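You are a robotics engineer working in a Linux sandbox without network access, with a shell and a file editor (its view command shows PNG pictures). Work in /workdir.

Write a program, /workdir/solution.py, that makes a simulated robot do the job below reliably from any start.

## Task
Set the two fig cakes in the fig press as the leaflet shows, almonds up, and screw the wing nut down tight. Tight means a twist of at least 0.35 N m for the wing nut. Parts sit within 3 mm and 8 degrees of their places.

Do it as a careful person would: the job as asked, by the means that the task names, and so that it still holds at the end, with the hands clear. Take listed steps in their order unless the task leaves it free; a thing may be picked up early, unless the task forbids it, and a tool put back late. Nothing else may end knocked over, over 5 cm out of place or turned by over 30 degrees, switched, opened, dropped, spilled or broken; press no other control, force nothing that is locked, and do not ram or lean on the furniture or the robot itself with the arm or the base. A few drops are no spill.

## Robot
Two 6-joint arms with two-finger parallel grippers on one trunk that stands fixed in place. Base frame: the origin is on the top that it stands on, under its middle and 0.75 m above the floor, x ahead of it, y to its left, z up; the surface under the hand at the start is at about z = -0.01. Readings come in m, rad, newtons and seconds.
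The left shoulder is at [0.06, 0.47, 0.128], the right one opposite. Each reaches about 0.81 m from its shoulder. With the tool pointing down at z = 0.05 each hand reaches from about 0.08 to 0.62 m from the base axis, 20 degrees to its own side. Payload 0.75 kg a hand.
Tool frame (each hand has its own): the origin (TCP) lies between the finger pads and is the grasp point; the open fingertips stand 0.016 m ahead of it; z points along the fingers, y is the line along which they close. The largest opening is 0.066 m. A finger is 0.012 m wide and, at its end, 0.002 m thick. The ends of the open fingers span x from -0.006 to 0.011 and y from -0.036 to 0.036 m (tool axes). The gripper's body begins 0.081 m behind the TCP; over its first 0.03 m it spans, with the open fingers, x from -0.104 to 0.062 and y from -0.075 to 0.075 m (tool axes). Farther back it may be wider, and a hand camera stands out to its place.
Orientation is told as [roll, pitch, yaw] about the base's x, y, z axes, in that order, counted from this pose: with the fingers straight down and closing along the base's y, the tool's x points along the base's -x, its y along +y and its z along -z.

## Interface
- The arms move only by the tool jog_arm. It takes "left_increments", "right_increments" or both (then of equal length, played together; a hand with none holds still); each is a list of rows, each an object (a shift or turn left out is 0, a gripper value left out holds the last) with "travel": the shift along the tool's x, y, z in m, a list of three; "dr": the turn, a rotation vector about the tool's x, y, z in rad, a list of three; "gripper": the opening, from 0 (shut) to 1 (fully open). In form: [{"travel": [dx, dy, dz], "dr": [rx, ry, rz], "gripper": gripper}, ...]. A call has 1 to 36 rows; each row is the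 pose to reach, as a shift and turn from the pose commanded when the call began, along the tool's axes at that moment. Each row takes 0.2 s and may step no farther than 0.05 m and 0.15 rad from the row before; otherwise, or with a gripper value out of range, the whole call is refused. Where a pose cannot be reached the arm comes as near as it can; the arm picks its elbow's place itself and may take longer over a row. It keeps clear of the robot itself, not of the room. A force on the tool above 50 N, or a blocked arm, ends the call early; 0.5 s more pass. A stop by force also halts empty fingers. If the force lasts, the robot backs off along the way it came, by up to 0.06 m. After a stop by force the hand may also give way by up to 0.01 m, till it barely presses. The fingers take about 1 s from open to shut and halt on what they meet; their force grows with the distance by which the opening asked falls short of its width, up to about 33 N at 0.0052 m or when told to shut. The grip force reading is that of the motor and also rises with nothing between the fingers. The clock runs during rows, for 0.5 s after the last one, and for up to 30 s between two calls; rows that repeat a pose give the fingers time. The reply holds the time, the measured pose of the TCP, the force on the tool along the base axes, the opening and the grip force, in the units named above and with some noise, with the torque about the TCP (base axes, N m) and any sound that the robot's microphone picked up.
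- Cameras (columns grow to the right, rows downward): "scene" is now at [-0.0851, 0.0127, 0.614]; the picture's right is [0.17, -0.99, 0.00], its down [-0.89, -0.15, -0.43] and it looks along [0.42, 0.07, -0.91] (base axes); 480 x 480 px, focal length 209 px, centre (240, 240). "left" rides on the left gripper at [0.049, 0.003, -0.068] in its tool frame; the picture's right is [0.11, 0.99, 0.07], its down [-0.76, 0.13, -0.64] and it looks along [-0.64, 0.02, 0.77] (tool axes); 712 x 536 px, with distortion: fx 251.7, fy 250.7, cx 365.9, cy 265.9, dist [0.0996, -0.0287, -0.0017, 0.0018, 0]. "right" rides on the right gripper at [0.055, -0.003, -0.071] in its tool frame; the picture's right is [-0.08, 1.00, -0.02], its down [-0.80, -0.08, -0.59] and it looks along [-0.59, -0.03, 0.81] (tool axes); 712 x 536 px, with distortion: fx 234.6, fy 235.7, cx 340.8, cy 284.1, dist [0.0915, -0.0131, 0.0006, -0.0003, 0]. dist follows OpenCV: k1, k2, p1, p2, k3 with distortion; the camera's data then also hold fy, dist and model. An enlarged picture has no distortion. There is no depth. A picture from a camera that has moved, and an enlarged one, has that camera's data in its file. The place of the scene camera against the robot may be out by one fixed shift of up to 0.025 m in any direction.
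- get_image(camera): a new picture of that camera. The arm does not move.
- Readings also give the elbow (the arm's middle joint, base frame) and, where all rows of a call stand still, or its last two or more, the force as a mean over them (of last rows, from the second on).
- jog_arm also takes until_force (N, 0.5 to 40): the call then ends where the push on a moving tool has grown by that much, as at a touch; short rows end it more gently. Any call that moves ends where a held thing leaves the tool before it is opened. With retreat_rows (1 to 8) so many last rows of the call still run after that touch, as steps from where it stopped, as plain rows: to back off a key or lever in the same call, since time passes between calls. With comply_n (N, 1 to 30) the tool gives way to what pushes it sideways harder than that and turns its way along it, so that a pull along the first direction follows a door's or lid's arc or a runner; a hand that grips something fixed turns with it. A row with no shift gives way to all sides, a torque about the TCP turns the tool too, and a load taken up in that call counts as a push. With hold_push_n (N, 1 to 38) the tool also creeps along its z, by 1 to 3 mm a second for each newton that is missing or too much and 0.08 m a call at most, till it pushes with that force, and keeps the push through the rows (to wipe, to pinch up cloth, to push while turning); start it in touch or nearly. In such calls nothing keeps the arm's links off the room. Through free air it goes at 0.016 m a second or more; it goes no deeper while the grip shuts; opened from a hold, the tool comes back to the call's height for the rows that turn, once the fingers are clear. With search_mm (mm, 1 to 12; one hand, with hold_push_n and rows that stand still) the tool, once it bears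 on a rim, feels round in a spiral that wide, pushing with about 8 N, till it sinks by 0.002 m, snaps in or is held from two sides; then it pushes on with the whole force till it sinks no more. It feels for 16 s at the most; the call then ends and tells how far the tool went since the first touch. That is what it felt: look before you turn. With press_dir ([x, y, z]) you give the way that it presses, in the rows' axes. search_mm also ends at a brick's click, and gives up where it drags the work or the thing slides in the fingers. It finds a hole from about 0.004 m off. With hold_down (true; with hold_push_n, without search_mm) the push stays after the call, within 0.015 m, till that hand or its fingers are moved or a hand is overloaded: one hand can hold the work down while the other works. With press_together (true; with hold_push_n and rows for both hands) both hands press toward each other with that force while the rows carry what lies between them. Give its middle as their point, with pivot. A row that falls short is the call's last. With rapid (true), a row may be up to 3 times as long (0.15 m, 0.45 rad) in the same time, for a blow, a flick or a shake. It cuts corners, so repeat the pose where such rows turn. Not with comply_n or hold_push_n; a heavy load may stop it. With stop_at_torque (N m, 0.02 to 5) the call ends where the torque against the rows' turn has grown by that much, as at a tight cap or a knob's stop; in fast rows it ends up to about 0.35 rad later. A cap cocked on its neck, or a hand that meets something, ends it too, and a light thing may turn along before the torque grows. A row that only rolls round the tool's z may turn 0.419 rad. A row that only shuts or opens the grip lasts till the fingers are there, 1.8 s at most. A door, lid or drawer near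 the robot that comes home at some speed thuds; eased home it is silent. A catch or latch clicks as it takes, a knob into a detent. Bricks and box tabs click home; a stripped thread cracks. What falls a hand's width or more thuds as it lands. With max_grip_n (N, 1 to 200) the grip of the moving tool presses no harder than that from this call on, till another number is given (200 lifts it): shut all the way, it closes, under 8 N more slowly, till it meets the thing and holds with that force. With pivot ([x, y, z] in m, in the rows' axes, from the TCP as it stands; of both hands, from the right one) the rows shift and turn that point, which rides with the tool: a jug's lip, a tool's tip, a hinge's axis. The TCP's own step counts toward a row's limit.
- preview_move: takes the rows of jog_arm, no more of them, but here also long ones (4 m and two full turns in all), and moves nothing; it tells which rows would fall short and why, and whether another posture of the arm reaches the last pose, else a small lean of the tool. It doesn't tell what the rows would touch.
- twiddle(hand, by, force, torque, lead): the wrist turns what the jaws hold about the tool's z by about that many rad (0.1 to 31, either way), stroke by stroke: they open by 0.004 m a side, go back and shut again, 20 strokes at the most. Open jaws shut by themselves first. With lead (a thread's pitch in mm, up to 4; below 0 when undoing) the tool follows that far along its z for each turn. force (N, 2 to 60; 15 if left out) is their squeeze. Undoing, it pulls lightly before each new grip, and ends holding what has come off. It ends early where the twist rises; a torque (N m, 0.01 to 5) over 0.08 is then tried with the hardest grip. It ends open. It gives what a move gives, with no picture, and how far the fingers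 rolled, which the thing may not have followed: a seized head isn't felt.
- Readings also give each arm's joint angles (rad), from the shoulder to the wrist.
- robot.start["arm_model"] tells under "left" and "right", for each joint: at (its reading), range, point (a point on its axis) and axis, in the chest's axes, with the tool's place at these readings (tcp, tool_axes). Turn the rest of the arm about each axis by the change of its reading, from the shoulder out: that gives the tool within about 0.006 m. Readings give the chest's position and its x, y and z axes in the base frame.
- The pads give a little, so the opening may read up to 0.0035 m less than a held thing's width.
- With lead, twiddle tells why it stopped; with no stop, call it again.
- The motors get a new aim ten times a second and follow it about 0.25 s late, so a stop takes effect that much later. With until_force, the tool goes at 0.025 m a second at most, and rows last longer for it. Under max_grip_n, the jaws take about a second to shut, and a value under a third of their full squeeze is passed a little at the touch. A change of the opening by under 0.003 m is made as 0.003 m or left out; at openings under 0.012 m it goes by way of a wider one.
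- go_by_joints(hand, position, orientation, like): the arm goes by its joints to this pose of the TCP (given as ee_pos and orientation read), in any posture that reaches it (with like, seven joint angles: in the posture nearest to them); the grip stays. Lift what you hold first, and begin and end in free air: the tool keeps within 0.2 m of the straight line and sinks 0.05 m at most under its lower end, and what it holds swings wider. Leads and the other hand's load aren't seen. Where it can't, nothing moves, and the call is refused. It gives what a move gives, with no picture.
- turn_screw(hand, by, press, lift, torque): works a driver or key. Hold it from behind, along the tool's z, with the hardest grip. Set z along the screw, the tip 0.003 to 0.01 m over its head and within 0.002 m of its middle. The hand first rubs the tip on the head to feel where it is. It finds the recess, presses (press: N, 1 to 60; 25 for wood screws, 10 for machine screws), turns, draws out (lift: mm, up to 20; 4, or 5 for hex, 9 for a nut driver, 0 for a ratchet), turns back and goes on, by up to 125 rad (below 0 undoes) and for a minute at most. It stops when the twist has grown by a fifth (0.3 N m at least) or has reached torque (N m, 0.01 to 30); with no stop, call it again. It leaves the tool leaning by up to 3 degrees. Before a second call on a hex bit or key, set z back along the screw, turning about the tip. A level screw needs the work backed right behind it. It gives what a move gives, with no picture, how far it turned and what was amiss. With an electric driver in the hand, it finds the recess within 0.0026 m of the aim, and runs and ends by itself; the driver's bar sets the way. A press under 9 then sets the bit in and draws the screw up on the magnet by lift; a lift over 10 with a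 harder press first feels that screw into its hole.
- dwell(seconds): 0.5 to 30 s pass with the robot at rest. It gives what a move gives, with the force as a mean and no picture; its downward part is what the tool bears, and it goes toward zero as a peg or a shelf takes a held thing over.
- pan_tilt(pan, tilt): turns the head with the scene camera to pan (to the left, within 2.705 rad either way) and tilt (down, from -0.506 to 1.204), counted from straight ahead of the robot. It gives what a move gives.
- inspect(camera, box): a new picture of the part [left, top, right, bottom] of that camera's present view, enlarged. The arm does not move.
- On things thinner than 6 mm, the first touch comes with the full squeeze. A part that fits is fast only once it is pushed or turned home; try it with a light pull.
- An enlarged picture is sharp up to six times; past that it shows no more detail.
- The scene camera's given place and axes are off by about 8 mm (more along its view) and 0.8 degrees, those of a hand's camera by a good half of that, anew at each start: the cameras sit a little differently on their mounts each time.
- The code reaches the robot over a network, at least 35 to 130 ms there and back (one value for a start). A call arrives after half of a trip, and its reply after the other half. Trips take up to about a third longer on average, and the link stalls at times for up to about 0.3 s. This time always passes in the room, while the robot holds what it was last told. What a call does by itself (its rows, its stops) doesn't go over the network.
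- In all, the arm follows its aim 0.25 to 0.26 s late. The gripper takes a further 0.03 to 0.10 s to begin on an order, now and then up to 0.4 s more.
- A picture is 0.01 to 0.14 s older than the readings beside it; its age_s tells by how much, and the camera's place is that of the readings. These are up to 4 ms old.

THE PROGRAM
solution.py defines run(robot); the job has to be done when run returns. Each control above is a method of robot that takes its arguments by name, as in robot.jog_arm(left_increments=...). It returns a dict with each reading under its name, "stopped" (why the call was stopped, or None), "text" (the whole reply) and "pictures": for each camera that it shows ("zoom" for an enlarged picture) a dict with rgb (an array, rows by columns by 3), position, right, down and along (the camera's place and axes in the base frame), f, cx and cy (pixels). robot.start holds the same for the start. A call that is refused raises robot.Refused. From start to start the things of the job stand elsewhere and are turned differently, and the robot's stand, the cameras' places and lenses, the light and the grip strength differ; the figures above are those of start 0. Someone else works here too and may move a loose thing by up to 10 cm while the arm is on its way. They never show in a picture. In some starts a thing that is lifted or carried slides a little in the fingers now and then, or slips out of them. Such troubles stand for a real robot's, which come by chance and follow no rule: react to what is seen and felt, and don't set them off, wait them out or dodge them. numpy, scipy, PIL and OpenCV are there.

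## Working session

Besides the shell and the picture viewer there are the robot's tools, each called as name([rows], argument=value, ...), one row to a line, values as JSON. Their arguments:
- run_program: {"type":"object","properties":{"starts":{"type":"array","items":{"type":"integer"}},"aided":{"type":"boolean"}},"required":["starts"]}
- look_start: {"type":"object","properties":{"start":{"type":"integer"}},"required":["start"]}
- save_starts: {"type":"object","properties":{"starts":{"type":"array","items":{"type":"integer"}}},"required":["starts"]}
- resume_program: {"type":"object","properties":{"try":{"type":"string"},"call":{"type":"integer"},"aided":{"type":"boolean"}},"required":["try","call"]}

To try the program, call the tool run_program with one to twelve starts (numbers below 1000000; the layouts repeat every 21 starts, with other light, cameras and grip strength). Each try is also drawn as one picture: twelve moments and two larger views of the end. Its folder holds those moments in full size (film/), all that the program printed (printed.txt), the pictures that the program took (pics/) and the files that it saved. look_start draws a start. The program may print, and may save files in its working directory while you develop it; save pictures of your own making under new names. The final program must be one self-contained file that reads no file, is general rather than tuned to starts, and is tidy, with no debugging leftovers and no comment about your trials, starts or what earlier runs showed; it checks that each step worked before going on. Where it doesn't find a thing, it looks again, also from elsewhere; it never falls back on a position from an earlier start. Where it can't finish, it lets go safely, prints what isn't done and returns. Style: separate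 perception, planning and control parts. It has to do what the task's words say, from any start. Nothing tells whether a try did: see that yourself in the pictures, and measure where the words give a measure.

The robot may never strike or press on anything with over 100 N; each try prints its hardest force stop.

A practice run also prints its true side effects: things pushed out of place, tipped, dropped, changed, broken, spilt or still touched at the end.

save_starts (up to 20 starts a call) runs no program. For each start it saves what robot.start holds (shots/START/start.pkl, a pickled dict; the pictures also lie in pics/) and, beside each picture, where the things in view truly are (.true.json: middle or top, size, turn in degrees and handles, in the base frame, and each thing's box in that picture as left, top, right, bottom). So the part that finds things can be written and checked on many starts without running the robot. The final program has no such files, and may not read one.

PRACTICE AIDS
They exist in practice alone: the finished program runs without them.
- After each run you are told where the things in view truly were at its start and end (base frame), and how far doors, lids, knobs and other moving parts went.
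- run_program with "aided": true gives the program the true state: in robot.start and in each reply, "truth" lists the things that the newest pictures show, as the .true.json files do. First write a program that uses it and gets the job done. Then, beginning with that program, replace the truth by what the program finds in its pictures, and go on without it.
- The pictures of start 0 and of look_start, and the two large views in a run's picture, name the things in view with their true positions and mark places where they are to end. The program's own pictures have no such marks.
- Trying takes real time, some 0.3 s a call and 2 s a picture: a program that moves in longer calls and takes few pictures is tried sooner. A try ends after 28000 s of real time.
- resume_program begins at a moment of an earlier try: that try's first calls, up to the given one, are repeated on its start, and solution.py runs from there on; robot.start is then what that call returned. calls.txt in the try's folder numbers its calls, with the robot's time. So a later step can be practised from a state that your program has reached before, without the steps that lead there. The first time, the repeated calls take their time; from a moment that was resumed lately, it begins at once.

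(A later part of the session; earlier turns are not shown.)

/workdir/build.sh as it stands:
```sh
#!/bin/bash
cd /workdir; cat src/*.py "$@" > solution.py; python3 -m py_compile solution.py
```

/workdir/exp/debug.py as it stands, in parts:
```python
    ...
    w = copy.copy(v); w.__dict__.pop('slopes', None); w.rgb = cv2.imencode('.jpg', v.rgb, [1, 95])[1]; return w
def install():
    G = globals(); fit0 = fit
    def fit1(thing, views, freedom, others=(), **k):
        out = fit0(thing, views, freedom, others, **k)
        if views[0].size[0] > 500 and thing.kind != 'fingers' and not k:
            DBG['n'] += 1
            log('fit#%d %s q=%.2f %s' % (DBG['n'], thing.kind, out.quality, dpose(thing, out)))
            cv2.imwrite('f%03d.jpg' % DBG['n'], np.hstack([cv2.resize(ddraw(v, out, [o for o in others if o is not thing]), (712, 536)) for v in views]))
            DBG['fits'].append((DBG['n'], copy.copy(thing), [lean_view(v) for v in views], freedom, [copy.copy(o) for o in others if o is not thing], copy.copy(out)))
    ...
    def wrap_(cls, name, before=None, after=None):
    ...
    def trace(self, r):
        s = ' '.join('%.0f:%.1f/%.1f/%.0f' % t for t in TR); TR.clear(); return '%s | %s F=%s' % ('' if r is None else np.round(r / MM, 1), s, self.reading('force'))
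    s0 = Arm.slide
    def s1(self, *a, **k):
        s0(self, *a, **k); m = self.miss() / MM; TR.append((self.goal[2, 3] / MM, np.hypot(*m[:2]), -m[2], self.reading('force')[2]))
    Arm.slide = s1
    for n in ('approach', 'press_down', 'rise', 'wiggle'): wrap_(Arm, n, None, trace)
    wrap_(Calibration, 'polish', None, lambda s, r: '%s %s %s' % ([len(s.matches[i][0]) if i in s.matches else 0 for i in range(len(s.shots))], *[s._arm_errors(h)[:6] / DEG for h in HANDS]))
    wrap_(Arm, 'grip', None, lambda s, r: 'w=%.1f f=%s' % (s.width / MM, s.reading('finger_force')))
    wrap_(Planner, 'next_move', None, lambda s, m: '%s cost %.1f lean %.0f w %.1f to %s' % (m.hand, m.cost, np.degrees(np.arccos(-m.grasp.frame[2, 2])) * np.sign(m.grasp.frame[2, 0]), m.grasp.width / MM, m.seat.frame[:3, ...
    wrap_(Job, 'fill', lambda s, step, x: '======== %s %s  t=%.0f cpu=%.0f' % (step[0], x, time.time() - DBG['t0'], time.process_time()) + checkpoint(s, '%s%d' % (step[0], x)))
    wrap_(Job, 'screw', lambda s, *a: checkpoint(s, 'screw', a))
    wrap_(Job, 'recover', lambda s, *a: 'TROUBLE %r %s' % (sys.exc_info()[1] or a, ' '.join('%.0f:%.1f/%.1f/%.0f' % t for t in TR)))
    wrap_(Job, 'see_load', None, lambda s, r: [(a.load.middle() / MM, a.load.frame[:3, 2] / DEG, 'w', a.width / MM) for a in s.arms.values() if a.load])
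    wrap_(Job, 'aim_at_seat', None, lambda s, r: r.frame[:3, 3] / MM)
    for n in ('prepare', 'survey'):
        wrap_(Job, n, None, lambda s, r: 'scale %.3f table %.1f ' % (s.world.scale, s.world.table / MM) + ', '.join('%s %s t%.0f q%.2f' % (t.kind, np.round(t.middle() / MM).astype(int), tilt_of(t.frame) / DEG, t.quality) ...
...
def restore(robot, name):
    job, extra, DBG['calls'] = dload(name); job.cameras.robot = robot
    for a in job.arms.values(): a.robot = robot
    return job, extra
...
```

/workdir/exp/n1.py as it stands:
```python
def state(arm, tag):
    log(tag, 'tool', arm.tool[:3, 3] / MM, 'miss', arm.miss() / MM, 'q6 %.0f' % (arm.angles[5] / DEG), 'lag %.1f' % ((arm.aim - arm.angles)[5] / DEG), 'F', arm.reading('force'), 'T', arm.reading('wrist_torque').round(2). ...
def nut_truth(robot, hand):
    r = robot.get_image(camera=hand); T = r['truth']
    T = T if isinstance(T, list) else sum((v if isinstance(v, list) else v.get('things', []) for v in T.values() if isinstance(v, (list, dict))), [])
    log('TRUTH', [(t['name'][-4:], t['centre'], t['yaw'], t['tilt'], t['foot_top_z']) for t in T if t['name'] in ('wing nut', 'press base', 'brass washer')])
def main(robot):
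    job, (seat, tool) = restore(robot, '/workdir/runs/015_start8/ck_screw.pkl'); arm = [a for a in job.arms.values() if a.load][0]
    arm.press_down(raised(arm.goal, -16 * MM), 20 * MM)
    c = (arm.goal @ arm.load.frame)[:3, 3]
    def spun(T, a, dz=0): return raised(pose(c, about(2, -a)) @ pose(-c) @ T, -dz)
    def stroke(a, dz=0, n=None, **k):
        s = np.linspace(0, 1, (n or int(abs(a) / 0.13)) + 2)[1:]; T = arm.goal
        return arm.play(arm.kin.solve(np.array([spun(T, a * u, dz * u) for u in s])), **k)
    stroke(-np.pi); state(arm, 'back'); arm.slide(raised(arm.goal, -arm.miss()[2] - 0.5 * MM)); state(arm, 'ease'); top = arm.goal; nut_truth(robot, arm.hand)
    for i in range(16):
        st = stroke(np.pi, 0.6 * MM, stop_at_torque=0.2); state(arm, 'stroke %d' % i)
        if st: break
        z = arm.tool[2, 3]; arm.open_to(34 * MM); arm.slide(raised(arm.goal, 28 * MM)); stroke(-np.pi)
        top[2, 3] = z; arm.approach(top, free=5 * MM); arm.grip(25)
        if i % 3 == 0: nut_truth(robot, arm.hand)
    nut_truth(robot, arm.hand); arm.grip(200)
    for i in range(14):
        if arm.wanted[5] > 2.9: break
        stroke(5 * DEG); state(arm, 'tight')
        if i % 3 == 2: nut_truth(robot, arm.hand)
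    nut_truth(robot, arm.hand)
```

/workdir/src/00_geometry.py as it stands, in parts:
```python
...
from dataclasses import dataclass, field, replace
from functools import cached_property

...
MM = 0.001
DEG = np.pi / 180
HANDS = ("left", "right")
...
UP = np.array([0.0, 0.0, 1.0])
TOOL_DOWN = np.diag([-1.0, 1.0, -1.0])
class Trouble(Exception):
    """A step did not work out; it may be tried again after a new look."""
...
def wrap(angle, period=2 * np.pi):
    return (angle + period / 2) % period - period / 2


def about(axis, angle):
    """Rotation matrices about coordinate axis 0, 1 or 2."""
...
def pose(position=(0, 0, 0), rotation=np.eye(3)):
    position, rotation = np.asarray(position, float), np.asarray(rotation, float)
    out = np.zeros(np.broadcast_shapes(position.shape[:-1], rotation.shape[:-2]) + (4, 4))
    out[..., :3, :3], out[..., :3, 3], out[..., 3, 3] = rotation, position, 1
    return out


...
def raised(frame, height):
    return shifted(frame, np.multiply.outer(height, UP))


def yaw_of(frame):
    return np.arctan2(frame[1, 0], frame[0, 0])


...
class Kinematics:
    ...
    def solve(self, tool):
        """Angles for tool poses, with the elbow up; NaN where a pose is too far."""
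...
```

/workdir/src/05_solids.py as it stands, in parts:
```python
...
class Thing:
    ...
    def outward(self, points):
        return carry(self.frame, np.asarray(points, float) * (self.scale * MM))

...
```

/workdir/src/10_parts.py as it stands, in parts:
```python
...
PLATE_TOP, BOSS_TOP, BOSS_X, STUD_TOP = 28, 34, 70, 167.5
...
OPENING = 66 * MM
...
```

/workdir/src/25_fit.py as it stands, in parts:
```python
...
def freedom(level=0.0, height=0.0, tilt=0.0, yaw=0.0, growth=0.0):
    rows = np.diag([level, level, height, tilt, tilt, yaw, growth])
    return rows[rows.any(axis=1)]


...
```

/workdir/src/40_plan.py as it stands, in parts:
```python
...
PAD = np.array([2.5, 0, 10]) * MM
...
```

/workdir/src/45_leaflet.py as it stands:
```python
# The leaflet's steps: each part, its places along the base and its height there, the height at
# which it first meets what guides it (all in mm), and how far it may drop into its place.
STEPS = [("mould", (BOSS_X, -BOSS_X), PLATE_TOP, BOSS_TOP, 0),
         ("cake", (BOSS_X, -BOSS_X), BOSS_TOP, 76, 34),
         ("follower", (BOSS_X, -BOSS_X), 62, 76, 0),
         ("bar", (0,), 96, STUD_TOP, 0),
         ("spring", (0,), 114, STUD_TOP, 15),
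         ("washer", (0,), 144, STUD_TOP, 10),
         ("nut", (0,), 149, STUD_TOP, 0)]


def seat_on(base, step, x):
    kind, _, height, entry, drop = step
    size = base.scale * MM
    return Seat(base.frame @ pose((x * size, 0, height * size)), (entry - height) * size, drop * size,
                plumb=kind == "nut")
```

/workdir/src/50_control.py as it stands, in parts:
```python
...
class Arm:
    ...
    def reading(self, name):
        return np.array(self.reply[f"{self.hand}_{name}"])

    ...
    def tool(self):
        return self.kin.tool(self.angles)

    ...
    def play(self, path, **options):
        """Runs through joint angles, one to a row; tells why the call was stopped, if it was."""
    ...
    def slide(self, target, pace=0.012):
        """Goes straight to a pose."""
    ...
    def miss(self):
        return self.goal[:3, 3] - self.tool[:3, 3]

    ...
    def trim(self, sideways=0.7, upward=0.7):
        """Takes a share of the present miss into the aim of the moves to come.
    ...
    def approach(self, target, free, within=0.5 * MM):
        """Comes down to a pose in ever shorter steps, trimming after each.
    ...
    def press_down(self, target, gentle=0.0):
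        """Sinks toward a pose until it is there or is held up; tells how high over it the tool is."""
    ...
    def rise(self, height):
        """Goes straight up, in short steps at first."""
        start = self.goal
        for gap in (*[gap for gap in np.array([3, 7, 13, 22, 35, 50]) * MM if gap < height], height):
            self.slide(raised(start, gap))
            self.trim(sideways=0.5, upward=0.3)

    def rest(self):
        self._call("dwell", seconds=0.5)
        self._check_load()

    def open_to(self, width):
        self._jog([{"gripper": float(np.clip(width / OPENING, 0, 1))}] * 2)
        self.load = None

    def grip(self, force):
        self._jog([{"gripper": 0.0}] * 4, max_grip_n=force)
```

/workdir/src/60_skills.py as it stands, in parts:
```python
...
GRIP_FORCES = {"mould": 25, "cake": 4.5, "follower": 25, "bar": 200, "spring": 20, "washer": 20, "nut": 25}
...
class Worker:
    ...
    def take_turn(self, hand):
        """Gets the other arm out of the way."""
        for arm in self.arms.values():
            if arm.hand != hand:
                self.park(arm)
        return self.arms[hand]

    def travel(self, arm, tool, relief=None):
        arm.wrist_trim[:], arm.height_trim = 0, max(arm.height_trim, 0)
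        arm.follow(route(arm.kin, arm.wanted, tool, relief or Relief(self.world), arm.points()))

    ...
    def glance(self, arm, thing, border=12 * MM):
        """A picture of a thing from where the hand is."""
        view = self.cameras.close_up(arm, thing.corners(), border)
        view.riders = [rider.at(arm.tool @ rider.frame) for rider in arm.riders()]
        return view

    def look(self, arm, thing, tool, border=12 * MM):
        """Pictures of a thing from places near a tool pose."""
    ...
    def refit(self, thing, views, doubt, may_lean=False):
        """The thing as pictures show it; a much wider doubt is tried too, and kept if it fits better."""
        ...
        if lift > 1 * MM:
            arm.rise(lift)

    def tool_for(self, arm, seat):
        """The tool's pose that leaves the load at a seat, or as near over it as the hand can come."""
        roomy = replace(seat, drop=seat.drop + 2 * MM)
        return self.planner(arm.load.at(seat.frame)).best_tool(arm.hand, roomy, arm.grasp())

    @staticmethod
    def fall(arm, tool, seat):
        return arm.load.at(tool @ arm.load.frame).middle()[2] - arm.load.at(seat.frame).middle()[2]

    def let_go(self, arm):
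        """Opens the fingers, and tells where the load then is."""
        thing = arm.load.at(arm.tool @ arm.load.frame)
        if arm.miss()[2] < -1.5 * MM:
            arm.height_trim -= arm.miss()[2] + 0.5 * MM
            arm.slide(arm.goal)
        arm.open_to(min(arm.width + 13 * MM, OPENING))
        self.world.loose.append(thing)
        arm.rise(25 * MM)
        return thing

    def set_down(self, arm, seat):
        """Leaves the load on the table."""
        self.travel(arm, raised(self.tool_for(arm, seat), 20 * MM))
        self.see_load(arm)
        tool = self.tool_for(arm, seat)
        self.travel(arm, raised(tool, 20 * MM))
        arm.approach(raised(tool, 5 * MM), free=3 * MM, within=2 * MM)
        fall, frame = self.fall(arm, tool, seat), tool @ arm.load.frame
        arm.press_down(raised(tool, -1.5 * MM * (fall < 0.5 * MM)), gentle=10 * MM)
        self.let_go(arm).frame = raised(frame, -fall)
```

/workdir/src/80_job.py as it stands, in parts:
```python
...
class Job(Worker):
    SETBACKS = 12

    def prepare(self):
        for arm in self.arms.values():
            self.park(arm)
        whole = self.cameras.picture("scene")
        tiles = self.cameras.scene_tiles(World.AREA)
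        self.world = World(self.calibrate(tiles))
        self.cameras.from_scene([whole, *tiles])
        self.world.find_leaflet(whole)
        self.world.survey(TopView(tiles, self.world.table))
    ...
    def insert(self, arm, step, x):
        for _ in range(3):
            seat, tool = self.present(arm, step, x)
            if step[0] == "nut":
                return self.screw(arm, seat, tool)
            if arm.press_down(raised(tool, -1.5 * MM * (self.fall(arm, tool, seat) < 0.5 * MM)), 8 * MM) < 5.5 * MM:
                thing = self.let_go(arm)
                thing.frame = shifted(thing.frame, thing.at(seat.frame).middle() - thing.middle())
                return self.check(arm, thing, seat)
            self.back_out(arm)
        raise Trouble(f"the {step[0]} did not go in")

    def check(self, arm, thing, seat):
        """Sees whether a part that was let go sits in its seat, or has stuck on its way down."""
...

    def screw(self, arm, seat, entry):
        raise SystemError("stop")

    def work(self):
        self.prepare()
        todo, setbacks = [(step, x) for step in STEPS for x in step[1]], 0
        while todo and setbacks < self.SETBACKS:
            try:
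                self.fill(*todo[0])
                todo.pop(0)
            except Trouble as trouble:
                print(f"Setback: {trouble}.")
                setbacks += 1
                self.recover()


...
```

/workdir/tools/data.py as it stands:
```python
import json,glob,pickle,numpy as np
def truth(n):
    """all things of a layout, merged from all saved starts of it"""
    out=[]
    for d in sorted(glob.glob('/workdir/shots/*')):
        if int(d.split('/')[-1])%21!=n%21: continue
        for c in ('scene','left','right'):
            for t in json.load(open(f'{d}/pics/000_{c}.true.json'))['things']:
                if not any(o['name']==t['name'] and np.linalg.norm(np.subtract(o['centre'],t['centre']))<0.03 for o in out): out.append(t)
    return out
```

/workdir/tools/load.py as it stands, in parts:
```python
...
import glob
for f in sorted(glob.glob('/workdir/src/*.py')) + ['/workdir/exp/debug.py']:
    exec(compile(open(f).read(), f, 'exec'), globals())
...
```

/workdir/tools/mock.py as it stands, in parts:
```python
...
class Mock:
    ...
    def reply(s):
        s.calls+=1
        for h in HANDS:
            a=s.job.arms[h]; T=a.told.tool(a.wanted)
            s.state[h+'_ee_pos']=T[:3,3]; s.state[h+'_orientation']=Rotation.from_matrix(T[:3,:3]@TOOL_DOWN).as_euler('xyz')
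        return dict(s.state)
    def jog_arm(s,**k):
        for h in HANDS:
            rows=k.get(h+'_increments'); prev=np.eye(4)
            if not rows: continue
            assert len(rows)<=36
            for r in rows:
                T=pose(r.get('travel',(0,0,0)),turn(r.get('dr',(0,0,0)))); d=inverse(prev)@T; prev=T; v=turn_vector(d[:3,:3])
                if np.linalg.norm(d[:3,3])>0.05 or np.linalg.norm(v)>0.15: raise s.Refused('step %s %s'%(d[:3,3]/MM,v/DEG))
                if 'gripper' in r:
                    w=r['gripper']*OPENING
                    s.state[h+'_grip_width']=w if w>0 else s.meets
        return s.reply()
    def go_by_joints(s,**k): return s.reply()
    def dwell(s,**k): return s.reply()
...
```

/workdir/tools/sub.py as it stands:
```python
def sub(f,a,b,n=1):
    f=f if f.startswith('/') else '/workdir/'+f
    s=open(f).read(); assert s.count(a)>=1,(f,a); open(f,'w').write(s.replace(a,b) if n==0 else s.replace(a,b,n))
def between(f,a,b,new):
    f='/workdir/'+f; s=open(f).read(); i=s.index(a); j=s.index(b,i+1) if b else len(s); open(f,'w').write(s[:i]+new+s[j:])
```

```bash
cd /workdir && cat runs/017_start8/out.txt | grep -v "approach\|grip ->" | sed 's/  */ /g; s/(.sher.*(. nut/(nut/' | cut -c1-200
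```

```text
 883 press_down -> 3.2 | 170:0.3/0.5/4 168:0.4/1.1/5 166:0.5/0.0/4 164:0.3/0.6/5 162:0.4/-0.2/3 160:0.3/0.3/4 158:0.4/1.2/10 156:0.4/3.2/10 F=[-0.1 -0.3 10.2]
 884 back tool [214.5 70.1 160.2] miss [ 1.4 3.1 -4.6] q6 -149 lag -5.2 F [-2.1 7.3 3. ] T [-0.25, -0.45, -0.86] w 19.1
 885 ease tool [213.3 71.6 160.2] miss [ 2.6 1.6 -0.4] q6 -152 lag -2.8 F [-0.7 2.2 -3.5] T [-0.11, -0.39, -0.4] w 17.8
 886 TRUTH [('base', [0.215, 0.069, 0.072], 38.0, 0, [-0.007, 0.152]), (nut', [0.215, 0.069, 0.153], -141.0, 0, [0.141, 0.165])]
 887 stroke 0 tool [216.2 67.3 160. ] miss [-0.6 -0.8 -0.9] q6 27 lag 0.2 F [-4.3 10.7 -0.9] T [-0.19, -0.24, 0.04] w 17.3
 899 TRUTH [('base', [0.217, 0.067, 0.072], 37.0, 0, [-0.007, 0.152]), (nut', [0.217, 0.067, 0.152], 53.0, 0, [0.14, 0.165])]
 900 stroke 1 tool [214.6 65.5 159.1] miss [1. 0.9 0.3] q6 27 lag 0.1 F [-4.2 8. -2.8] T [-0.23, -0.26, 0.03] w 17.5
 912 stroke 2 tool [215.1 67.8 158.1] miss [ 0.5 -1.4 0.4] q6 27 lag 0.6 F [-3.7 8.2 0.2] T [-0.13, -0.23, 0.02] w 17.5
 924 stroke 3 tool [215.7 67.2 157.1] miss [-0.1 -0.8 0.4] q6 27 lag 0.2 F [-3.6 8.2 -1.4] T [-0.18, -0.24, 0.03] w 17.5
 936 TRUTH [('base', [0.217, 0.069, 0.072], 36.0, 0, [-0.007, 0.152]), (nut', [0.217, 0.069, 0.151], -129.0, 0, [0.138, 0.163])]
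 937 stroke 4 tool [215.6 67. 156.9] miss [ 0. -0.6 -0.4] q6 27 lag 0.2 F [-5.3 11.5 0.8] T [-0.19, -0.24, 0.06] w 17.5
 949 stroke 5 tool [215.3 66.6 155.8] miss [ 0.3 -0.2 0.5] q6 27 lag 0.4 F [-3.2 8.7 -2.6] T [-0.2, -0.25, 0.05] w 17.5
 961 stroke 6 tool [215.2 66.9 154.2] miss [ 0.4 -0.5 1. ] q6 27 lag 0.4 F [-4.2 9.2 -2.5] T [-0.17, -0.21, 0.07] w 17.6
 976 TRUTH [('base', [0.216, 0.07, 0.072], 36.0, 0, [-0.007, 0.152]), (nut', [0.216, 0.07, 0.149], 50.0, 0, [0.137, 0.161])]
 977 stroke 7 tool [215.9 67.3 153.3] miss [-0.3 -0.9 0.3] q6 27 lag 0.7 F [-4.9 10.3 -0.6] T [-0.13, 0.04, 0.06] w 17.8
 991 stroke 8 tool [215.8 66.8 153.1] miss [-0.2 -0.4 -0.4] q6 27 lag 0.5 F [-5. 10. 0.9] T [-0.2, -0.3, 0.03] w 17.6
1005 stroke 9 tool [216.2 67.1 153.2] miss [-0.6 -0.7 -0.7] q6 27 lag 0.5 F [-2.4 6.8 0.5] T [-0.12, -0.28, 0.04] w 17.5
1017 TRUTH [('base', [0.217, 0.069, 0.072], 36.0, 0, [-0.007, 0.152]), (nut', [0.217, 0.069, 0.147], -130.0, 0, [0.135, 0.159])]
1018 stroke 10 tool [216. 67.1 152.7] miss [-0.4 -0.7 -0.1] q6 27 lag 0.4 F [-4.1 9.7 -0.5] T [-0.13, -0.27, 0.03] w 17.5
1030 !! jog_arm {'stopped': 'stopped in row 25 (left hand): the torque grew by the amount asked; the commanded pose is now the measured one'}
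1030 stroke 11 tool [216. 67. 152.1] miss [0. 0. 0.] q6 23 lag 0.0 F [-0.8 5.5 -0.6] T [-0.24, -0.05, -0.08] w 17.6
1031 TRUTH [('base', [0.217, 0.07, 0.072], 35.0, 0, [-0.007, 0.152]), (nut', [0.217, 0.07, 0.146], -124.0, 0, [0.134, 0.158])]
1033 tight tool [215.9 66.9 152.2] miss [-0.1 0.1 -0.1] q6 25 lag 2.6 F [-0.4 -1.1 -2.2] T [0.16, -0.03, 0.28] w 17.8
1034 tight tool [215.2 67.4 152.3] miss [ 0.3 -0.4 -0.2] q6 32 lag 0.9 F [ -4.6 10.9 -12.5] T [-0.26, -0.09, 0.03] w 17.8
1035 tight tool [215.3 67.1 152.5] miss [-0. -0.1 -0.4] q6 36 lag 2.2 F [-4.4 7.1 -6. ] T [0.2, -0.01, 0.27] w 17.8
1036 TRUTH [('base', [0.217, 0.07, 0.072], 30.0, 0, [-0.007, 0.152]), (nut', [0.217, 0.07, 0.146], -131.0, 0, [0.134, 0.158])]
1037 tight tool [216. 67.5 152.6] miss [-0.9 -0.4 -0.5] q6 41 lag 2.2 F [-3.4 8.5 -9.4] T [-0.22, -0.02, 0.2] w 17.8
1038 tight tool [215.9 67.4 152.7] miss [-1.1 -0.2 -0.6] q6 46 lag 1.6 F [ -4.3 9.4 -10.7] T [-0.29, -0.1, 0.12] w 17.8
1039 tight tool [215.7 67.4 152.8] miss [-1.1 -0.1 -0.7] q6 51 lag 1.7 F [ -4.6 9. -11. ] T [-0.25, -0.08, 0.15] w 17.8
1040 TRUTH [('base', [0.218, 0.07, 0.072], 17.0, 0, [-0.007, 0.152]), (nut', [0.218, 0.07, 0.146], -145.0, 0, [0.134, 0.158])]
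1041 tight tool [215.4 67.5 153.1] miss [-1. -0.1 -1. ] q6 56 lag 2.2 F [-3.7 9.2 -9.8] T [-0.22, -0.15, 0.15] w 17.8
1042 tight tool [215.1 67.6 153.5] miss [-0.9 -0.1 -1.4] q6 61 lag 1.8 F [ -4.1 9.4 -10.7] T [-0.22, -0.15, 0.15] w 17.8
1043 tight tool [214.9 67.8 154.1] miss [-0.9 -0.1 -2.1] q6 66 lag 1.7 F [-5.2 10.4 -6. ] T [-0.16, -0.11, 0.11] w 17.6
1044 TRUTH [('base', [0.219, 0.07, 0.072], 15.0, 0, [-0.007, 0.152]), (nut', [0.219, 0.07, 0.146], -146.0, 0, [0.134, 0.158])]
1045 tight tool [214.4 67.6 154.3] miss [-0.6 0.2 -2.3] q6 71 lag 1.5 F [-3.9 11.1 -8.1] T [-0.17, -0.13, 0.07] w 17.3
1046 tight tool [214. 67.3 154.5] miss [-0.4 0.7 -2.5] q6 76 lag 1.9 F [-4.2 7.6 -5.6] T [-0.2, -0.17, 0.13] w 17.1
1047 tight tool [213.8 67.6 155.1] miss [-0.3 0.6 -3. ] q6 81 lag 2.3 F [-3.4 5.6 -2.1] T [0.08, 0.02, 0.26] w 17.1
1048 TRUTH [('base', [0.219, 0.069, 0.072], 15.0, 0, [-0.007, 0.152]), (nut', [0.219, 0.069, 0.146], -146.0, 0, [0.134, 0.158])]
1049 tight tool [213.2 67.6 155.2] miss [ 0.2 0.8 -3.1] q6 86 lag 2.4 F [-3.2 5.5 -7. ] T [-0.21, -0.08, 0.21] w 17.3
1050 tight tool [213.4 68.3 155.3] miss [-0.2 0.3 -3.2] q6 91 lag 1.8 F [-4.3 7.1 -4.3] T [-0.24, -0.05, 0.2] w 17.5
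1051 TRUTH [('base', [0.219, 0.069, 0.072], 15.0, 0, [-0.007, 0.152]), (nut', [0.219, 0.069, 0.146], -147.0, 0, [0.134, 0.158])]
1051 end t=345 cpu=1
```

```bash
cd /workdir && python3 - <<'EOF'
exec(open('/workdir/tools/sub.py').read())
f='src/45_leaflet.py'
sub(f,'("nut", (0,), 149, STUD_TOP, 0)]','''("nut", (0,), 156.3, STUD_TOP, 0)]
NUT_DOWN, PITCH = 149, 1.25 * MM''')
f='src/50_control.py'
sub(f,"    def rest(self):",'''    def settle(self, target):
        """Makes a small move, and trims until the tool stands there."""
        for _ in range(4):
            self.slide(target)
            if np.linalg.norm(self.miss() * (1, 1, 0.5)) < 0.6 * MM:
                break
            self.trim(upward=0.5)

    def twist(self, angle, advance=0.0, **options):
        """Turns the tool about its z, while it advances along it; tells whether it was stopped."""
        shares = np.linspace(0, 1, int(abs(angle) / 0.125) + 2)[1:]
        steps = pose(np.outer(shares, advance * UP), about(2, shares * angle))
        return bool(self.play(self.kin.solve(self.goal @ steps), **options))

    def rest(self):''')
f='src/80_job.py'
sub(f,'''            if step[0] == "nut":
                return self.screw(arm, seat, tool)
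''','')
between(f,'    def screw(','    def work','''    @staticmethod
    def nut_tool(arm, nut):
        """The upright pose around the nut's hub from which the wrist has room to turn it."""
        hub = pose(nut.outward((0, 0, 9.5)) + PAD[2] * UP, about(2, yaw_of(nut.frame)) @ TOOL_DOWN)
        roll = arm.kin.solve(hub)[5]
        return hub @ pose(rotation=about(2, wrap(roll + 1.15, np.pi) - 1.15 - roll))

    def screw(self):
        """Runs the nut down in half turns; its wings pass between the open fingers on the way back."""
        nut = self.world.press[-1]
        arm = self.take_turn(min(HANDS, key=lambda hand: np.linalg.norm(self.arms[hand].kin.shoulder - nut.position)))
        arm.open_to(OPENING)
        views = self.look(arm, nut, raised(self.nut_tool(arm, nut), 45 * MM))
        nut.frame = self.refit(nut, views, freedom(1.5 * MM, 1.5 * MM, yaw=15 * DEG)).frame
        self.travel(arm, raised(self.nut_tool(arm, nut), 40 * MM))
        arm.approach(self.nut_tool(arm, nut), free=27 * MM)
        for _ in range(24):
            arm.grip(GRIP_FORCES["nut"])
            if not 12 * MM < arm.width < 24 * MM:
                arm.open_to(OPENING)
                raise Trouble("the fingers did not close on the nut")
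            start = arm.angles[5]
            stopped = arm.twist(1.4 - start, 2 * MM, stop_at_torque=0.15)
            turned = arm.angles[5] - start
            tight = stopped and self.tighten(arm)
            arm.open_to(OPENING)
            nut.frame = nut.frame @ pose(-turned / (2 * np.pi) * PITCH * UP, about(2, -turned))
            if tight:
                return arm.rise(35 * MM)
            if arm.twist(arm.kin.solve(self.nut_tool(arm, nut))[5] - arm.wanted[5], stop_at_torque=0.1):
                raise Trouble("the open fingers met the nut")
            nut.frame = self.refit(nut, [self.glance(arm, nut)], freedom(0.7 * MM, yaw=8 * DEG)).frame
            arm.settle(self.nut_tool(arm, nut))
        raise Trouble("the nut does not get tight")

    def tighten(self, arm):
        """Turns on in small steps, leaning on the nut so that the press does not turn along."""
        arm.grip(200)
        for _ in range(45):
            push, twist = arm.reading("force")[2], arm.reading("wrist_torque")[2]
            if twist > self.TIGHT:
                return True
            if arm.wanted[5] > 2.9:
                break
            arm.twist(np.clip((self.TIGHT - twist) * 5, 1, 3) * DEG * (push > 5), 1 * MM * (push < 13))
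        return False

''')
sub(f,"    SETBACKS = 12\n","    SETBACKS = 12\n    TIGHT = 0.6\n")
between(f,"        todo, setbacks","            except",'''        todo, setbacks = [partial(self.fill, step, x) for step in STEPS for x in step[1]] + [self.screw], 0
        while todo and setbacks < self.SETBACKS:
            try:
                todo[0]()
                todo.pop(0)
''')
sub('src/00_geometry.py','import cached_property','import cached_property, partial')
s=open('/workdir/exp/n1.py').read(); s=s[:s.index('def main')]
sub('exp/debug.py','def install():',s+'def install():')
sub('exp/debug.py',"    wrap_(Arm, 'grip'","    wrap_(Arm, 'twist', None, lambda a, r: 'z %.1f miss %s q6 %.0f Fz %.0f Tz %.2f w %.1f' % (a.tool[2, 3] / MM, a.miss() / MM, a.angles[5] / DEG, a.reading('force')[2], a.reading('wrist_torque')[2], a.width / MM))\n    wrap_(Arm, 'grip'")
open('/workdir/exp/n1.py','w').write('''def main(robot):
    job, (seat, tool) = restore(robot, '/workdir/runs/015_start8/ck_screw.pkl'); arm = [a for a in job.arms.values() if a.load][0]
    seat.frame = raised(seat.frame, 11.3 * .945 * MM); tool = raised(tool, 11.3 * .945 * MM - job.fall(arm, tool, replace(seat, frame=raised(seat.frame, -11.3 * .945 * MM))))
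    arm.press_down(raised(tool, -1.5 * MM), 8 * MM); job.check(arm, job.let_go(arm), seat)
    t0 = job.tighten
    def t1(arm):
        nut_truth(robot, arm.hand)
        for job.TIGHT in (0.3, 0.45, 0.6, 0.8, 1.0, 1.3, 1.7):
            t0(arm); nut_truth(robot, arm.hand)
        return True
    job.tighten = t1
    job.screw(); nut_truth(robot, arm.hand)
''')
EOF
./build.sh exp/debug.py exp/n1.py; python3 tools/mock.py 5
```

```text
Setback: the nut does not get tight.
Setback: the nut does not get tight.
Setback: the nut does not get tight.
Setback: the nut does not get tight.
5 mou:l0 mou:l10 cak:l10 cak:l10 fol:r10 fol:l20 bar:r10 spr:r10 was:r10 nut:r0 calls 1273 pics 197 cpu 27
```

resume_program(try="015_start8", call=875, aided=true)

```text
start 8: the program ran to its end; ended at 964 s after 20 calls; force stops 0; side effects: none; picture: runs/018_start8/film.png
truly, at the start (base frame, m): press base middle [0.217, 0.069, 0.072], turned -95.0 degrees; steel mould middle [0.101, 0.306, 0.016], turned -55.0 degrees; fig cake middle [0.164, -0.14, 0.016], turned 153.0 degrees; wooden follower middle [0.173, 0.332, 0.015], turned -91.0 degrees; steel mould middle [0.313, -0.149, 0.016], turned -77.0 degrees; fig cake middle [0.164, -0.231, 0.016], turned 48.0 degrees; wooden follower middle [0.3, -0.24, 0.015], turned -49.0 degrees; press bar middle [0.391, -0.117, 0.002], turned -102.0 degrees; press spring middle [0.319, 0.421, 0.015], turned 88.0 degrees; brass washer middle [0.325, 0.346, 0.014], turned 85.0 degrees; wing nut middle [0.355, 0.281, 0.013], turned 94.0 degrees; leaflet middle [0.517, 0.387, 0.129], turned -100.0 degrees; peg board middle [0.325, 0.346, 0.005], turned -81.0 degrees; fig board middle [0.153, -0.185, -0.002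], turned -87.0 degrees
truly, at the end (base frame, m): press base middle [0.217, 0.069, 0.072], turned -95.0 degrees; steel mould middle [0.223, 0.134, 0.042], turned 105.0 degrees; wooden follower middle [0.223, 0.134, 0.074], turned -95.0 degrees; steel mould middle [0.211, 0.003, 0.042], turned -172.0 degrees; wooden follower middle [0.211, 0.003, 0.074], turned -95.0 degrees; press bar middle [0.217, 0.069, 0.093], turned -95.0 degrees; press spring middle [0.217, 0.068, 0.115], turned 144.0 degrees; brass washer middle [0.217, 0.069, 0.132], turned 57.0 degrees; wing nut middle [0.217, 0.069, 0.153], turned 84.0 degrees; fig board middle [0.153, -0.185, -0.002], turned -87.0 degrees; peg board middle [0.325, 0.346, 0.005], turned -81.0 degrees
                                              ~~~~~~~~~^^^^^^^^^^^^^^^^^^^^^^^^^^^^^^^^^^^^^^^^^^^^^^^^^^^^^^^^^^^^^^^^^^^^^^^
AttributeError: Can't get local object 'main.<locals>.t1'
 895  end t=16 cpu=1
```

```bash
cd /workdir && cat runs/018_start8/out.txt | grep -v "approach\|grip ->" | sed 's/  */ /g; s/(.sher.*(. nut/(nut/' | cut -c1-170 | awk 'NR<14 || NR>40' | head -100
```

```text
 881 press_down -> 0.8 | 170:0.3/0.5/4 168:0.4/1.1/5 166:0.5/0.0/4 164:0.3/0.6/5 160:0.4/-0.7/4 158:0.4/0.8/12 F=[ 0.5 -2.4 11.7]
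 887 rise -> | 161:0.7/-1.6/-4 165:0.4/0.2/-5 171:0.5/-2.5/-5 180:0.5/-0.9/-4 183:0.5/-1.0/-5 F=[ 2.1 -0.7 -5. ]
 895 fit#1 nut q=0.56 d=[ 0.2 -0.6 0.1] r=[ 0.1 -0.1 -1. ]
 895 fit#2 nut q=0.56 d=[ 0.2 -0.6 0.1] r=[ 0.1 -0.2 -1. ]
Traceback (most recent call last):
 File "solution.py", line 2048, in run
 try: main(spy)
 ~~~~^^^^^
 File "solution.py", line 2064, in main
 job.screw(); nut_truth(robot, arm.hand)
 ~~~~~~~~~^^
 File "solution.py", line 1984, in g
 if before: log(name, before(self, *a, **k))
```

```bash
cd /workdir && sed -i 's/def t1(arm):/def t1(self, arm):/; s/job.tighten = t1/Job.tighten = t1/' exp/n1.py && python3 - <<'EOF'
exec(open('/workdir/tools/sub.py').read())
sub('tools/mock.py','''        return s.reply()
    def go_by''','''        if k.get('stop_at_torque',0)>0.12:
            s.turned+=1
            if s.turned>11:
                for h in HANDS: s.state[h+'_wrist_torque']=[0,0,1.0]
                return dict(s.reply(),stopped='torque')
        return s.reply()
    def go_by''')
EOF
./build.sh exp/debug.py exp/n1.py
```

```text
(no output)
```

resume_program(try="015_start8", call=875, aided=true)

```text
start 8: the program ran to its end; ended at 1324 s after 286 calls; force stops 0; side effects: the hand isn't clear of fig nut; picture: runs/019_start8/film.png
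truly, at the start (base frame, m): press base middle [0.217, 0.069, 0.072], turned -95.0 degrees; steel mould middle [0.101, 0.306, 0.016], turned -55.0 degrees; fig cake middle [0.164, -0.14, 0.016], turned 153.0 degrees; wooden follower middle [0.173, 0.332, 0.015], turned -91.0 degrees; steel mould middle [0.313, -0.149, 0.016], turned -77.0 degrees; fig cake middle [0.164, -0.231, 0.016], turned 48.0 degrees; wooden follower middle [0.3, -0.24, 0.015], turned -49.0 degrees; press bar middle [0.391, -0.117, 0.002], turned -102.0 degrees; press spring middle [0.319, 0.421, 0.015], turned 88.0 degrees; brass washer middle [0.325, 0.346, 0.014], turned 85.0 degrees; wing nut middle [0.355, 0.281, 0.013], turned 94.0 degrees; leaflet middle [0.517, 0.387, 0.129], turned -100.0 degrees; peg board middle [0.325, 0.346, 0.005], turned -81.0 degrees; fig board middle [0.153, -0.185, -0.002], turned -87.0 degrees
truly, at the end (base frame, m): press base middle [0.224, 0.058, 0.072], turned -107.0 degrees; steel mould middle [0.244, 0.121, 0.042], turned 94.0 degrees; wooden follower middle [0.244, 0.121, 0.073], turned -107.0 degrees; steel mould middle [0.206, -0.006, 0.042], turned 177.0 degrees; wooden follower middle [0.206, -0.006, 0.073], turned -107.0 degrees; press bar middle [0.225, 0.058, 0.092], turned -107.0 degrees; press spring middle [0.224, 0.058, 0.115], turned 133.0 degrees; brass washer middle [0.225, 0.058, 0.131], turned 47.0 degrees; wing nut middle [0.224, 0.058, 0.146], turned -7.0 degrees; fig board middle [0.153, -0.185, -0.002], turned -87.0 degrees; peg board middle [0.325, 0.346, 0.005], turned -81.0 degrees; leaflet middle [0.517, 0.387, 0.129], turned -100.0 degrees
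1160   rise ->  | 159:0.8/-2.5/-3 159:0.2/-1.0/-2 158:0.3/-1.0/-4 157:1.1/-2.1/-3 157:0.6/-1.8/-0 157:0.5/-1.6/-2 157:1.4/1.4/-3 157:0.6/-0.2/-2 157:0.0/-0.2/-2
1161  TRUTH [('base', [0.224, 0.058, 0.072], -107.0, 0, [-0.007, 0.152]), ('sher', [0.225, 0.058, 0.131], 47.0, 0, [0.129, 0.134]), (' nut', [0.224, 0.058, 0.14
1161  end t=505 cpu=5
```

```bash
cd /workdir && cat runs/019_start8/out.txt | grep -v "approach\|grip ->" | sed 's/  */ /g; s/(.sher.*(. nut/(nut/' | cut -c1-170 | awk '(NR>4 && NR<14) || NR>40' | head -100
```

```text
 895 screw 
 902 fit#3 nut q=0.56 d=[ 0.2 -0.1 -0.1] r=[0. 0. 0.5]
 902 fit#4 nut q=0.56 d=[ 0.2 -0.1 -0.1] r=[-0. -0. 0.5]
 917 twist -> z 157.3 miss [ 0.3 -0.1 0.1] q6 80 Fz 10 Tz 0.02 w 17.5
 919 twist -> z 153.9 miss [ 0.3 -1.1 3.5] q6 -100 Fz 1 Tz -0.03 w 65.7
 921 fit#5 nut q=0.53 d=[-0. -0.4 0. ] r=[-0. -0. -0.7]
 921 fit#6 nut q=0.53 d=[-0. -0.4 0. ] r=[ 0. -0. -0.7]
 925 twist -> z 156.8 miss [ 0.2 0.4 -0.2] q6 80 Fz 11 Tz 0.05 w 17.5
 927 twist -> z 154.5 miss [-0.2 -0.6 2.1] q6 -100 Fz 2 Tz -0.02 w 66.1
 988 twist -> z 150.7 miss [ 0.8 -1.1 1.5] q6 -101 Fz 1 Tz -0.03 w 66.1
 990 fit#21 nut q=0.57 d=[ 0.5 -0.5 0. ] r=[-0. -0. 0.]
 990 fit#22 nut q=0.56 d=[ 0.5 -0.5 0. ] r=[0. 0. 0.]
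 995 twist -> z 153.1 miss [ 0.7 -0. -1.5] q6 80 Fz 5 Tz 0.03 w 17.5
 997 twist -> z 150.6 miss [0.5 0.1 1. ] q6 -100 Fz 3 Tz -0.01 w 65.5
 999 fit#23 nut q=0.55 d=[-0.2 -0.4 0. ] r=[-0. -0. -0.1]
 999 fit#24 nut q=0.55 d=[-0.2 -0.4 0. ] r=[ 0. 0. -0.1]
1002 twist -> z 153.2 miss [ 0.1 0. -2.2] q6 80 Fz 6 Tz 0.09 w 17.3
1004 twist -> z 149.6 miss [ 0.3 -0.4 1.4] q6 -100 Fz -0 Tz -0.02 w 66.1
1006 fit#25 nut q=0.55 d=[ 0.2 -0.1 0. ] r=[-0. 0. 0.1]
1006 fit#26 nut q=0.55 d=[ 0.2 -0.1 0. ] r=[-0. -0. 0.2]
1012 !! jog_arm {'stopped': 'stopped in row 10 (left hand): the torque grew by the amount asked; the commanded pose is now the measured one'}
1012 twist -> z 152.2 miss [0. 0. 0.] q6 -38 Fz -1 Tz -0.23 w 17.5
1013 TRUTH [('base', [0.221, 0.061, 0.072], -95.0, 0, [-0.007, 0.152]), (nut', [0.221, 0.061, 0.146], 149.0, 0, [0.134, 0.158])]
1015 twist -> z 152.2 miss [ 0. -0. -1.] q6 -39 Fz -4 Tz -0.12 w 17.5
1016 twist -> z 152.2 miss [ 0. -0. -2.] q6 -39 Fz -0 Tz -0.14 w 17.5
1017 twist -> z 152.2 miss [ 0.2 0.3 -3. ] q6 -39 Fz 4 Tz -0.10 w 17.5
1018 twist -> z 152.2 miss [ 0. 0.6 -4. ] q6 -39 Fz 6 Tz -0.06 w 17.5
1019 twist -> z 152.2 miss [ 0. 0.7 -5. ] q6 -38 Fz 6 Tz 0.15 w 17.5
1020 twist -> z 152.0 miss [-0.4 0.8 -5.8] q6 -38 Fz 7 Tz 0.22 w 17.5
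1021 twist -> z 152.3 miss [-1. 1.4 -7.1] q6 -37 Fz 10 Tz 0.20 w 17.5
1022 twist -> z 152.3 miss [-1.1 1.4 -8.1] q6 -35 Fz 10 Tz 0.13 w 17.5
1023 twist -> z 152.3 miss [-1.1 1.4 -9.1] q6 -35 Fz 11 Tz 0.22 w 17.5
1024 twist -> z 152.2 miss [ -1.1 1.3 -10. ] q6 -33 Fz 12 Tz 0.17 w 17.5
1025 twist -> z 152.2 miss [ -1. 1.4 -11. ] q6 -32 Fz 8 Tz 0.14 w 17.5
1026 twist -> z 152.1 miss [ -1. 1.3 -11.9] q6 -32 Fz 13 Tz 0.24 w 17.5
1027 twist -> z 152.1 miss [ -1.1 1.4 -11.9] q6 -31 Fz 12 Tz 0.26 w 17.5
1028 twist -> z 152.1 miss [ -1.1 1.5 -12.9] q6 -30 Fz 13 Tz 0.18 w 17.6
1029 twist -> z 152.1 miss [ -1.1 1.4 -12.9] q6 -29 Fz 10 Tz 0.28 w 17.6
1030 twist -> z 152.1 miss [ -1.1 1.5 -13.9] q6 -28 Fz 10 Tz 0.28 w 17.6
1031 twist -> z 152.1 miss [ -1.1 1.5 -14.9] q6 -27 Fz 13 Tz 0.28 w 17.6
1032 twist -> z 152.1 miss [ -1.1 1.6 -14.9] q6 -26 Fz 11 Tz 0.18 w 17.6
1033 twist -> z 152.1 miss [ -1.1 1.6 -15.9] q6 -25 Fz 12 Tz 0.26 w 17.6
1034 twist -> z 152.1 miss [ -1.2 1.7 -16.9] q6 -24 Fz 13 Tz 0.19 w 17.6
1035 twist -> z 152.1 miss [ -1.2 1.8 -17.9] q6 -23 Fz 18 Tz 0.28 w 17.6
1036 twist -> z 152.1 miss [ -1.2 1.8 -17.9] q6 -22 Fz 13 Tz 0.19 w 17.6
1037 twist -> z 152.1 miss [ -1.2 1.8 -17.9] q6 -21 Fz 12 Tz 0.33 w 17.6
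1038 TRUTH [('base', [0.222, 0.059, 0.072], -96.0, 0, [-0.007, 0.152]), (nut', [0.222, 0.059, 0.146], 137.0, 0, [0.134, 0.158])]
1040 twist -> z 152.0 miss [ -1.2 1.8 -18.8] q6 -20 Fz 15 Tz 0.21 w 17.6
1041 twist -> z 151.9 miss [ -1. 2. -18.7] q6 -19 Fz 15 Tz 0.31 w 17.6
1042 twist -> z 151.9 miss [ -1. 2.1 -18.7] q6 -18 Fz 13 Tz 0.25 w 17.8
1043 twist -> z 151.8 miss [ -1.1 2.2 -19.6] q6 -17 Fz 17 Tz 0.29 w 17.8
1044 twist -> z 151.8 miss [ -1.2 2.3 -19.6] q6 -16 Fz 16 Tz 0.30 w 17.8
1045 twist -> z 151.8 miss [ -1.2 2.5 -19.6] q6 -15 Fz 19 Tz 0.25 w 18.0
1046 twist -> z 151.9 miss [ -1.2 2.5 -19.7] q6 -14 Fz 17 Tz 0.25 w 18.0
1047 twist -> z 151.9 miss [ -1.2 2.7 -19.7] q6 -13 Fz 17 Tz 0.25 w 18.0
1048 twist -> z 151.8 miss [ -1.3 2.8 -19.6] q6 -12 Fz 18 Tz 0.22 w 18.2
1049 twist -> z 151.8 miss [ -1.3 3. -19.6] q6 -11 Fz 20 Tz 0.20 w 18.2
1050 twist -> z 151.6 miss [ -1.3 3.1 -19.4] q6 -9 Fz 19 Tz 0.21 w 18.2
1051 twist -> z 151.5 miss [ -1.3 3.1 -19.3] q6 -8 Fz 14 Tz 0.22 w 18.2
1052 twist -> z 151.4 miss [ -1.3 3.2 -19.2] q6 -7 Fz 14 Tz 0.24 w 18.2
1053 twist -> z 151.4 miss [ -1.3 3.3 -19.2] q6 -6 Fz 14 Tz 0.17 w 18.2
1054 twist -> z 151.2 miss [ -1.2 3.3 -19. ] q6 -4 Fz 14 Tz 0.20 w 18.4
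1055 twist -> z 151.1 miss [ -1.2 3.4 -18.9] q6 -3 Fz 14 Tz 0.20 w 18.4
1056 twist -> z 151.1 miss [ -1.1 3.4 -18.9] q6 -1 Fz 12 Tz 0.17 w 18.4
1057 twist -> z 151.1 miss [ -1.1 3.4 -19.9] q6 0 Fz 15 Tz 0.16 w 18.2
1058 twist -> z 151.0 miss [ -1. 3.6 -19.8] q6 1 Fz 15 Tz 0.13 w 18.2
1059 twist -> z 151.0 miss [ -1. 3.7 -19.8] q6 3 Fz 17 Tz 0.15 w 18.2
1060 twist -> z 150.8 miss [ -0.9 3.8 -19.6] q6 5 Fz 15 Tz 0.16 w 18.2
1061 twist -> z 150.7 miss [ -0.9 3.8 -19.5] q6 6 Fz 15 Tz 0.11 w 18.2
1062 twist -> z 150.6 miss [ -0.8 3.9 -19.4] q6 8 Fz 14 Tz 0.10 w 18.0
1063 twist -> z 150.6 miss [ -0.7 3.9 -19.4] q6 9 Fz 15 Tz 0.11 w 18.0
1064 twist -> z 150.4 miss [ -0.8 4.1 -19.2] q6 11 Fz 14 Tz 0.11 w 17.8
1065 twist -> z 150.4 miss [ -0.7 4.2 -19.2] q6 13 Fz 15 Tz 0.15 w 17.8
1066 twist -> z 150.4 miss [ -0.7 4.3 -19.2] q6 14 Fz 12 Tz 0.27 w 17.8
1067 twist -> z 150.4 miss [ -0.7 4.4 -20.2] q6 14 Fz 15 Tz 0.31 w 17.8
1068 twist -> z 150.4 miss [ -0.6 4.4 -20.2] q6 16 Fz 14 Tz 0.19 w 17.8
1069 twist -> z 150.4 miss [ -0.6 4.4 -20.2] q6 16 Fz 15 Tz 0.41 w 17.8
1070 twist -> z 150.4 miss [ -0.6 4.4 -20.2] q6 17 Fz 18 Tz 0.40 w 17.8
1071 twist -> z 150.4 miss [ -0.5 4.4 -20.2] q6 17 Fz 17 Tz 0.43 w 17.8
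1072 twist -> z 150.4 miss [ -0.5 4.4 -20.2] q6 18 Fz 19 Tz 0.38 w 17.8
1073 twist -> z 150.4 miss [ -0.5 4.4 -20.2] q6 20 Fz 18 Tz 0.46 w 17.8
1074 TRUTH [('base', [0.222, 0.059, 0.072], -96.0, 0, [-0.007, 0.152]), (nut', [0.222, 0.059, 0.146], 128.0, 0, [0.134, 0.158])]
1076 twist -> z 150.4 miss [ -0.4 4.4 -20.2] q6 21 Fz 18 Tz 0.48 w 17.8
1077 twist -> z 150.4 miss [ -0.4 4.4 -20.2] q6 22 Fz 17 Tz 0.48 w 17.8
1078 twist -> z 150.4 miss [ -0.3 4.5 -20.2] q6 23 Fz 16 Tz 0.50 w 17.8
1079 twist -> z 150.4 miss [ -0.3 4.5 -20.2] q6 24 Fz 18 Tz 0.49 w 17.8
1080 twist -> z 150.4 miss [ -0.3 4.5 -20.2] q6 25 Fz 18 Tz 0.50 w 18.0
1081 twist -> z 150.4 miss [ -0.3 4.5 -20.2] q6 26 Fz 19 Tz 0.50 w 18.0
1082 twist -> z 150.5 miss [ -0. 4.4 -20.3] q6 27 Fz 18 Tz 0.51 w 18.0
1083 twist -> z 150.5 miss [ -0. 4.4 -20.3] q6 27 Fz 19 Tz 0.55 w 18.0
1084 twist -> z 150.5 miss [ -0. 4.4 -20.3] q6 28 Fz 18 Tz 0.56 w 18.0
1085 twist -> z 150.5 miss [ 0.1 4.4 -20.3] q6 30 Fz 20 Tz 0.59 w 18.0
1086 twist -> z 150.4 miss [ 0.1 4.4 -20.2] q6 31 Fz 18 Tz 0.64 w 18.0
1087 TRUTH [('base', [0.222, 0.059, 0.072], -96.0, 0, [-0.007, 0.152]), (nut', [0.222, 0.059, 0.146], 117.0, 0, [0.134, 0.158])]
1089 twist -> z 150.4 miss [ 0.1 4.4 -20.2] q6 33 Fz 19 Tz 0.63 w 18.0
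1090 twist -> z 150.4 miss [ 0.1 4.5 -20.2] q6 33 Fz 18 Tz 0.68 w 18.0
1091 twist -> z 150.4 miss [ 0.4 4.4 -20.2] q6 38 Fz 20 Tz 0.09 w 18.0
1092 twist -> z 150.5 miss [ 0.5 4.5 -20.3] q6 41 Fz 18 Tz 0.05 w 18.0
1093 twist -> z 150.5 miss [ 0.6 4.5 -20.3] q6 43 Fz 20 Tz 0.09 w 18.0
1094 twist -> z 150.5 miss [ 0.7 4.4 -20.3] q6 47 Fz 20 Tz 0.08 w 17.8
```

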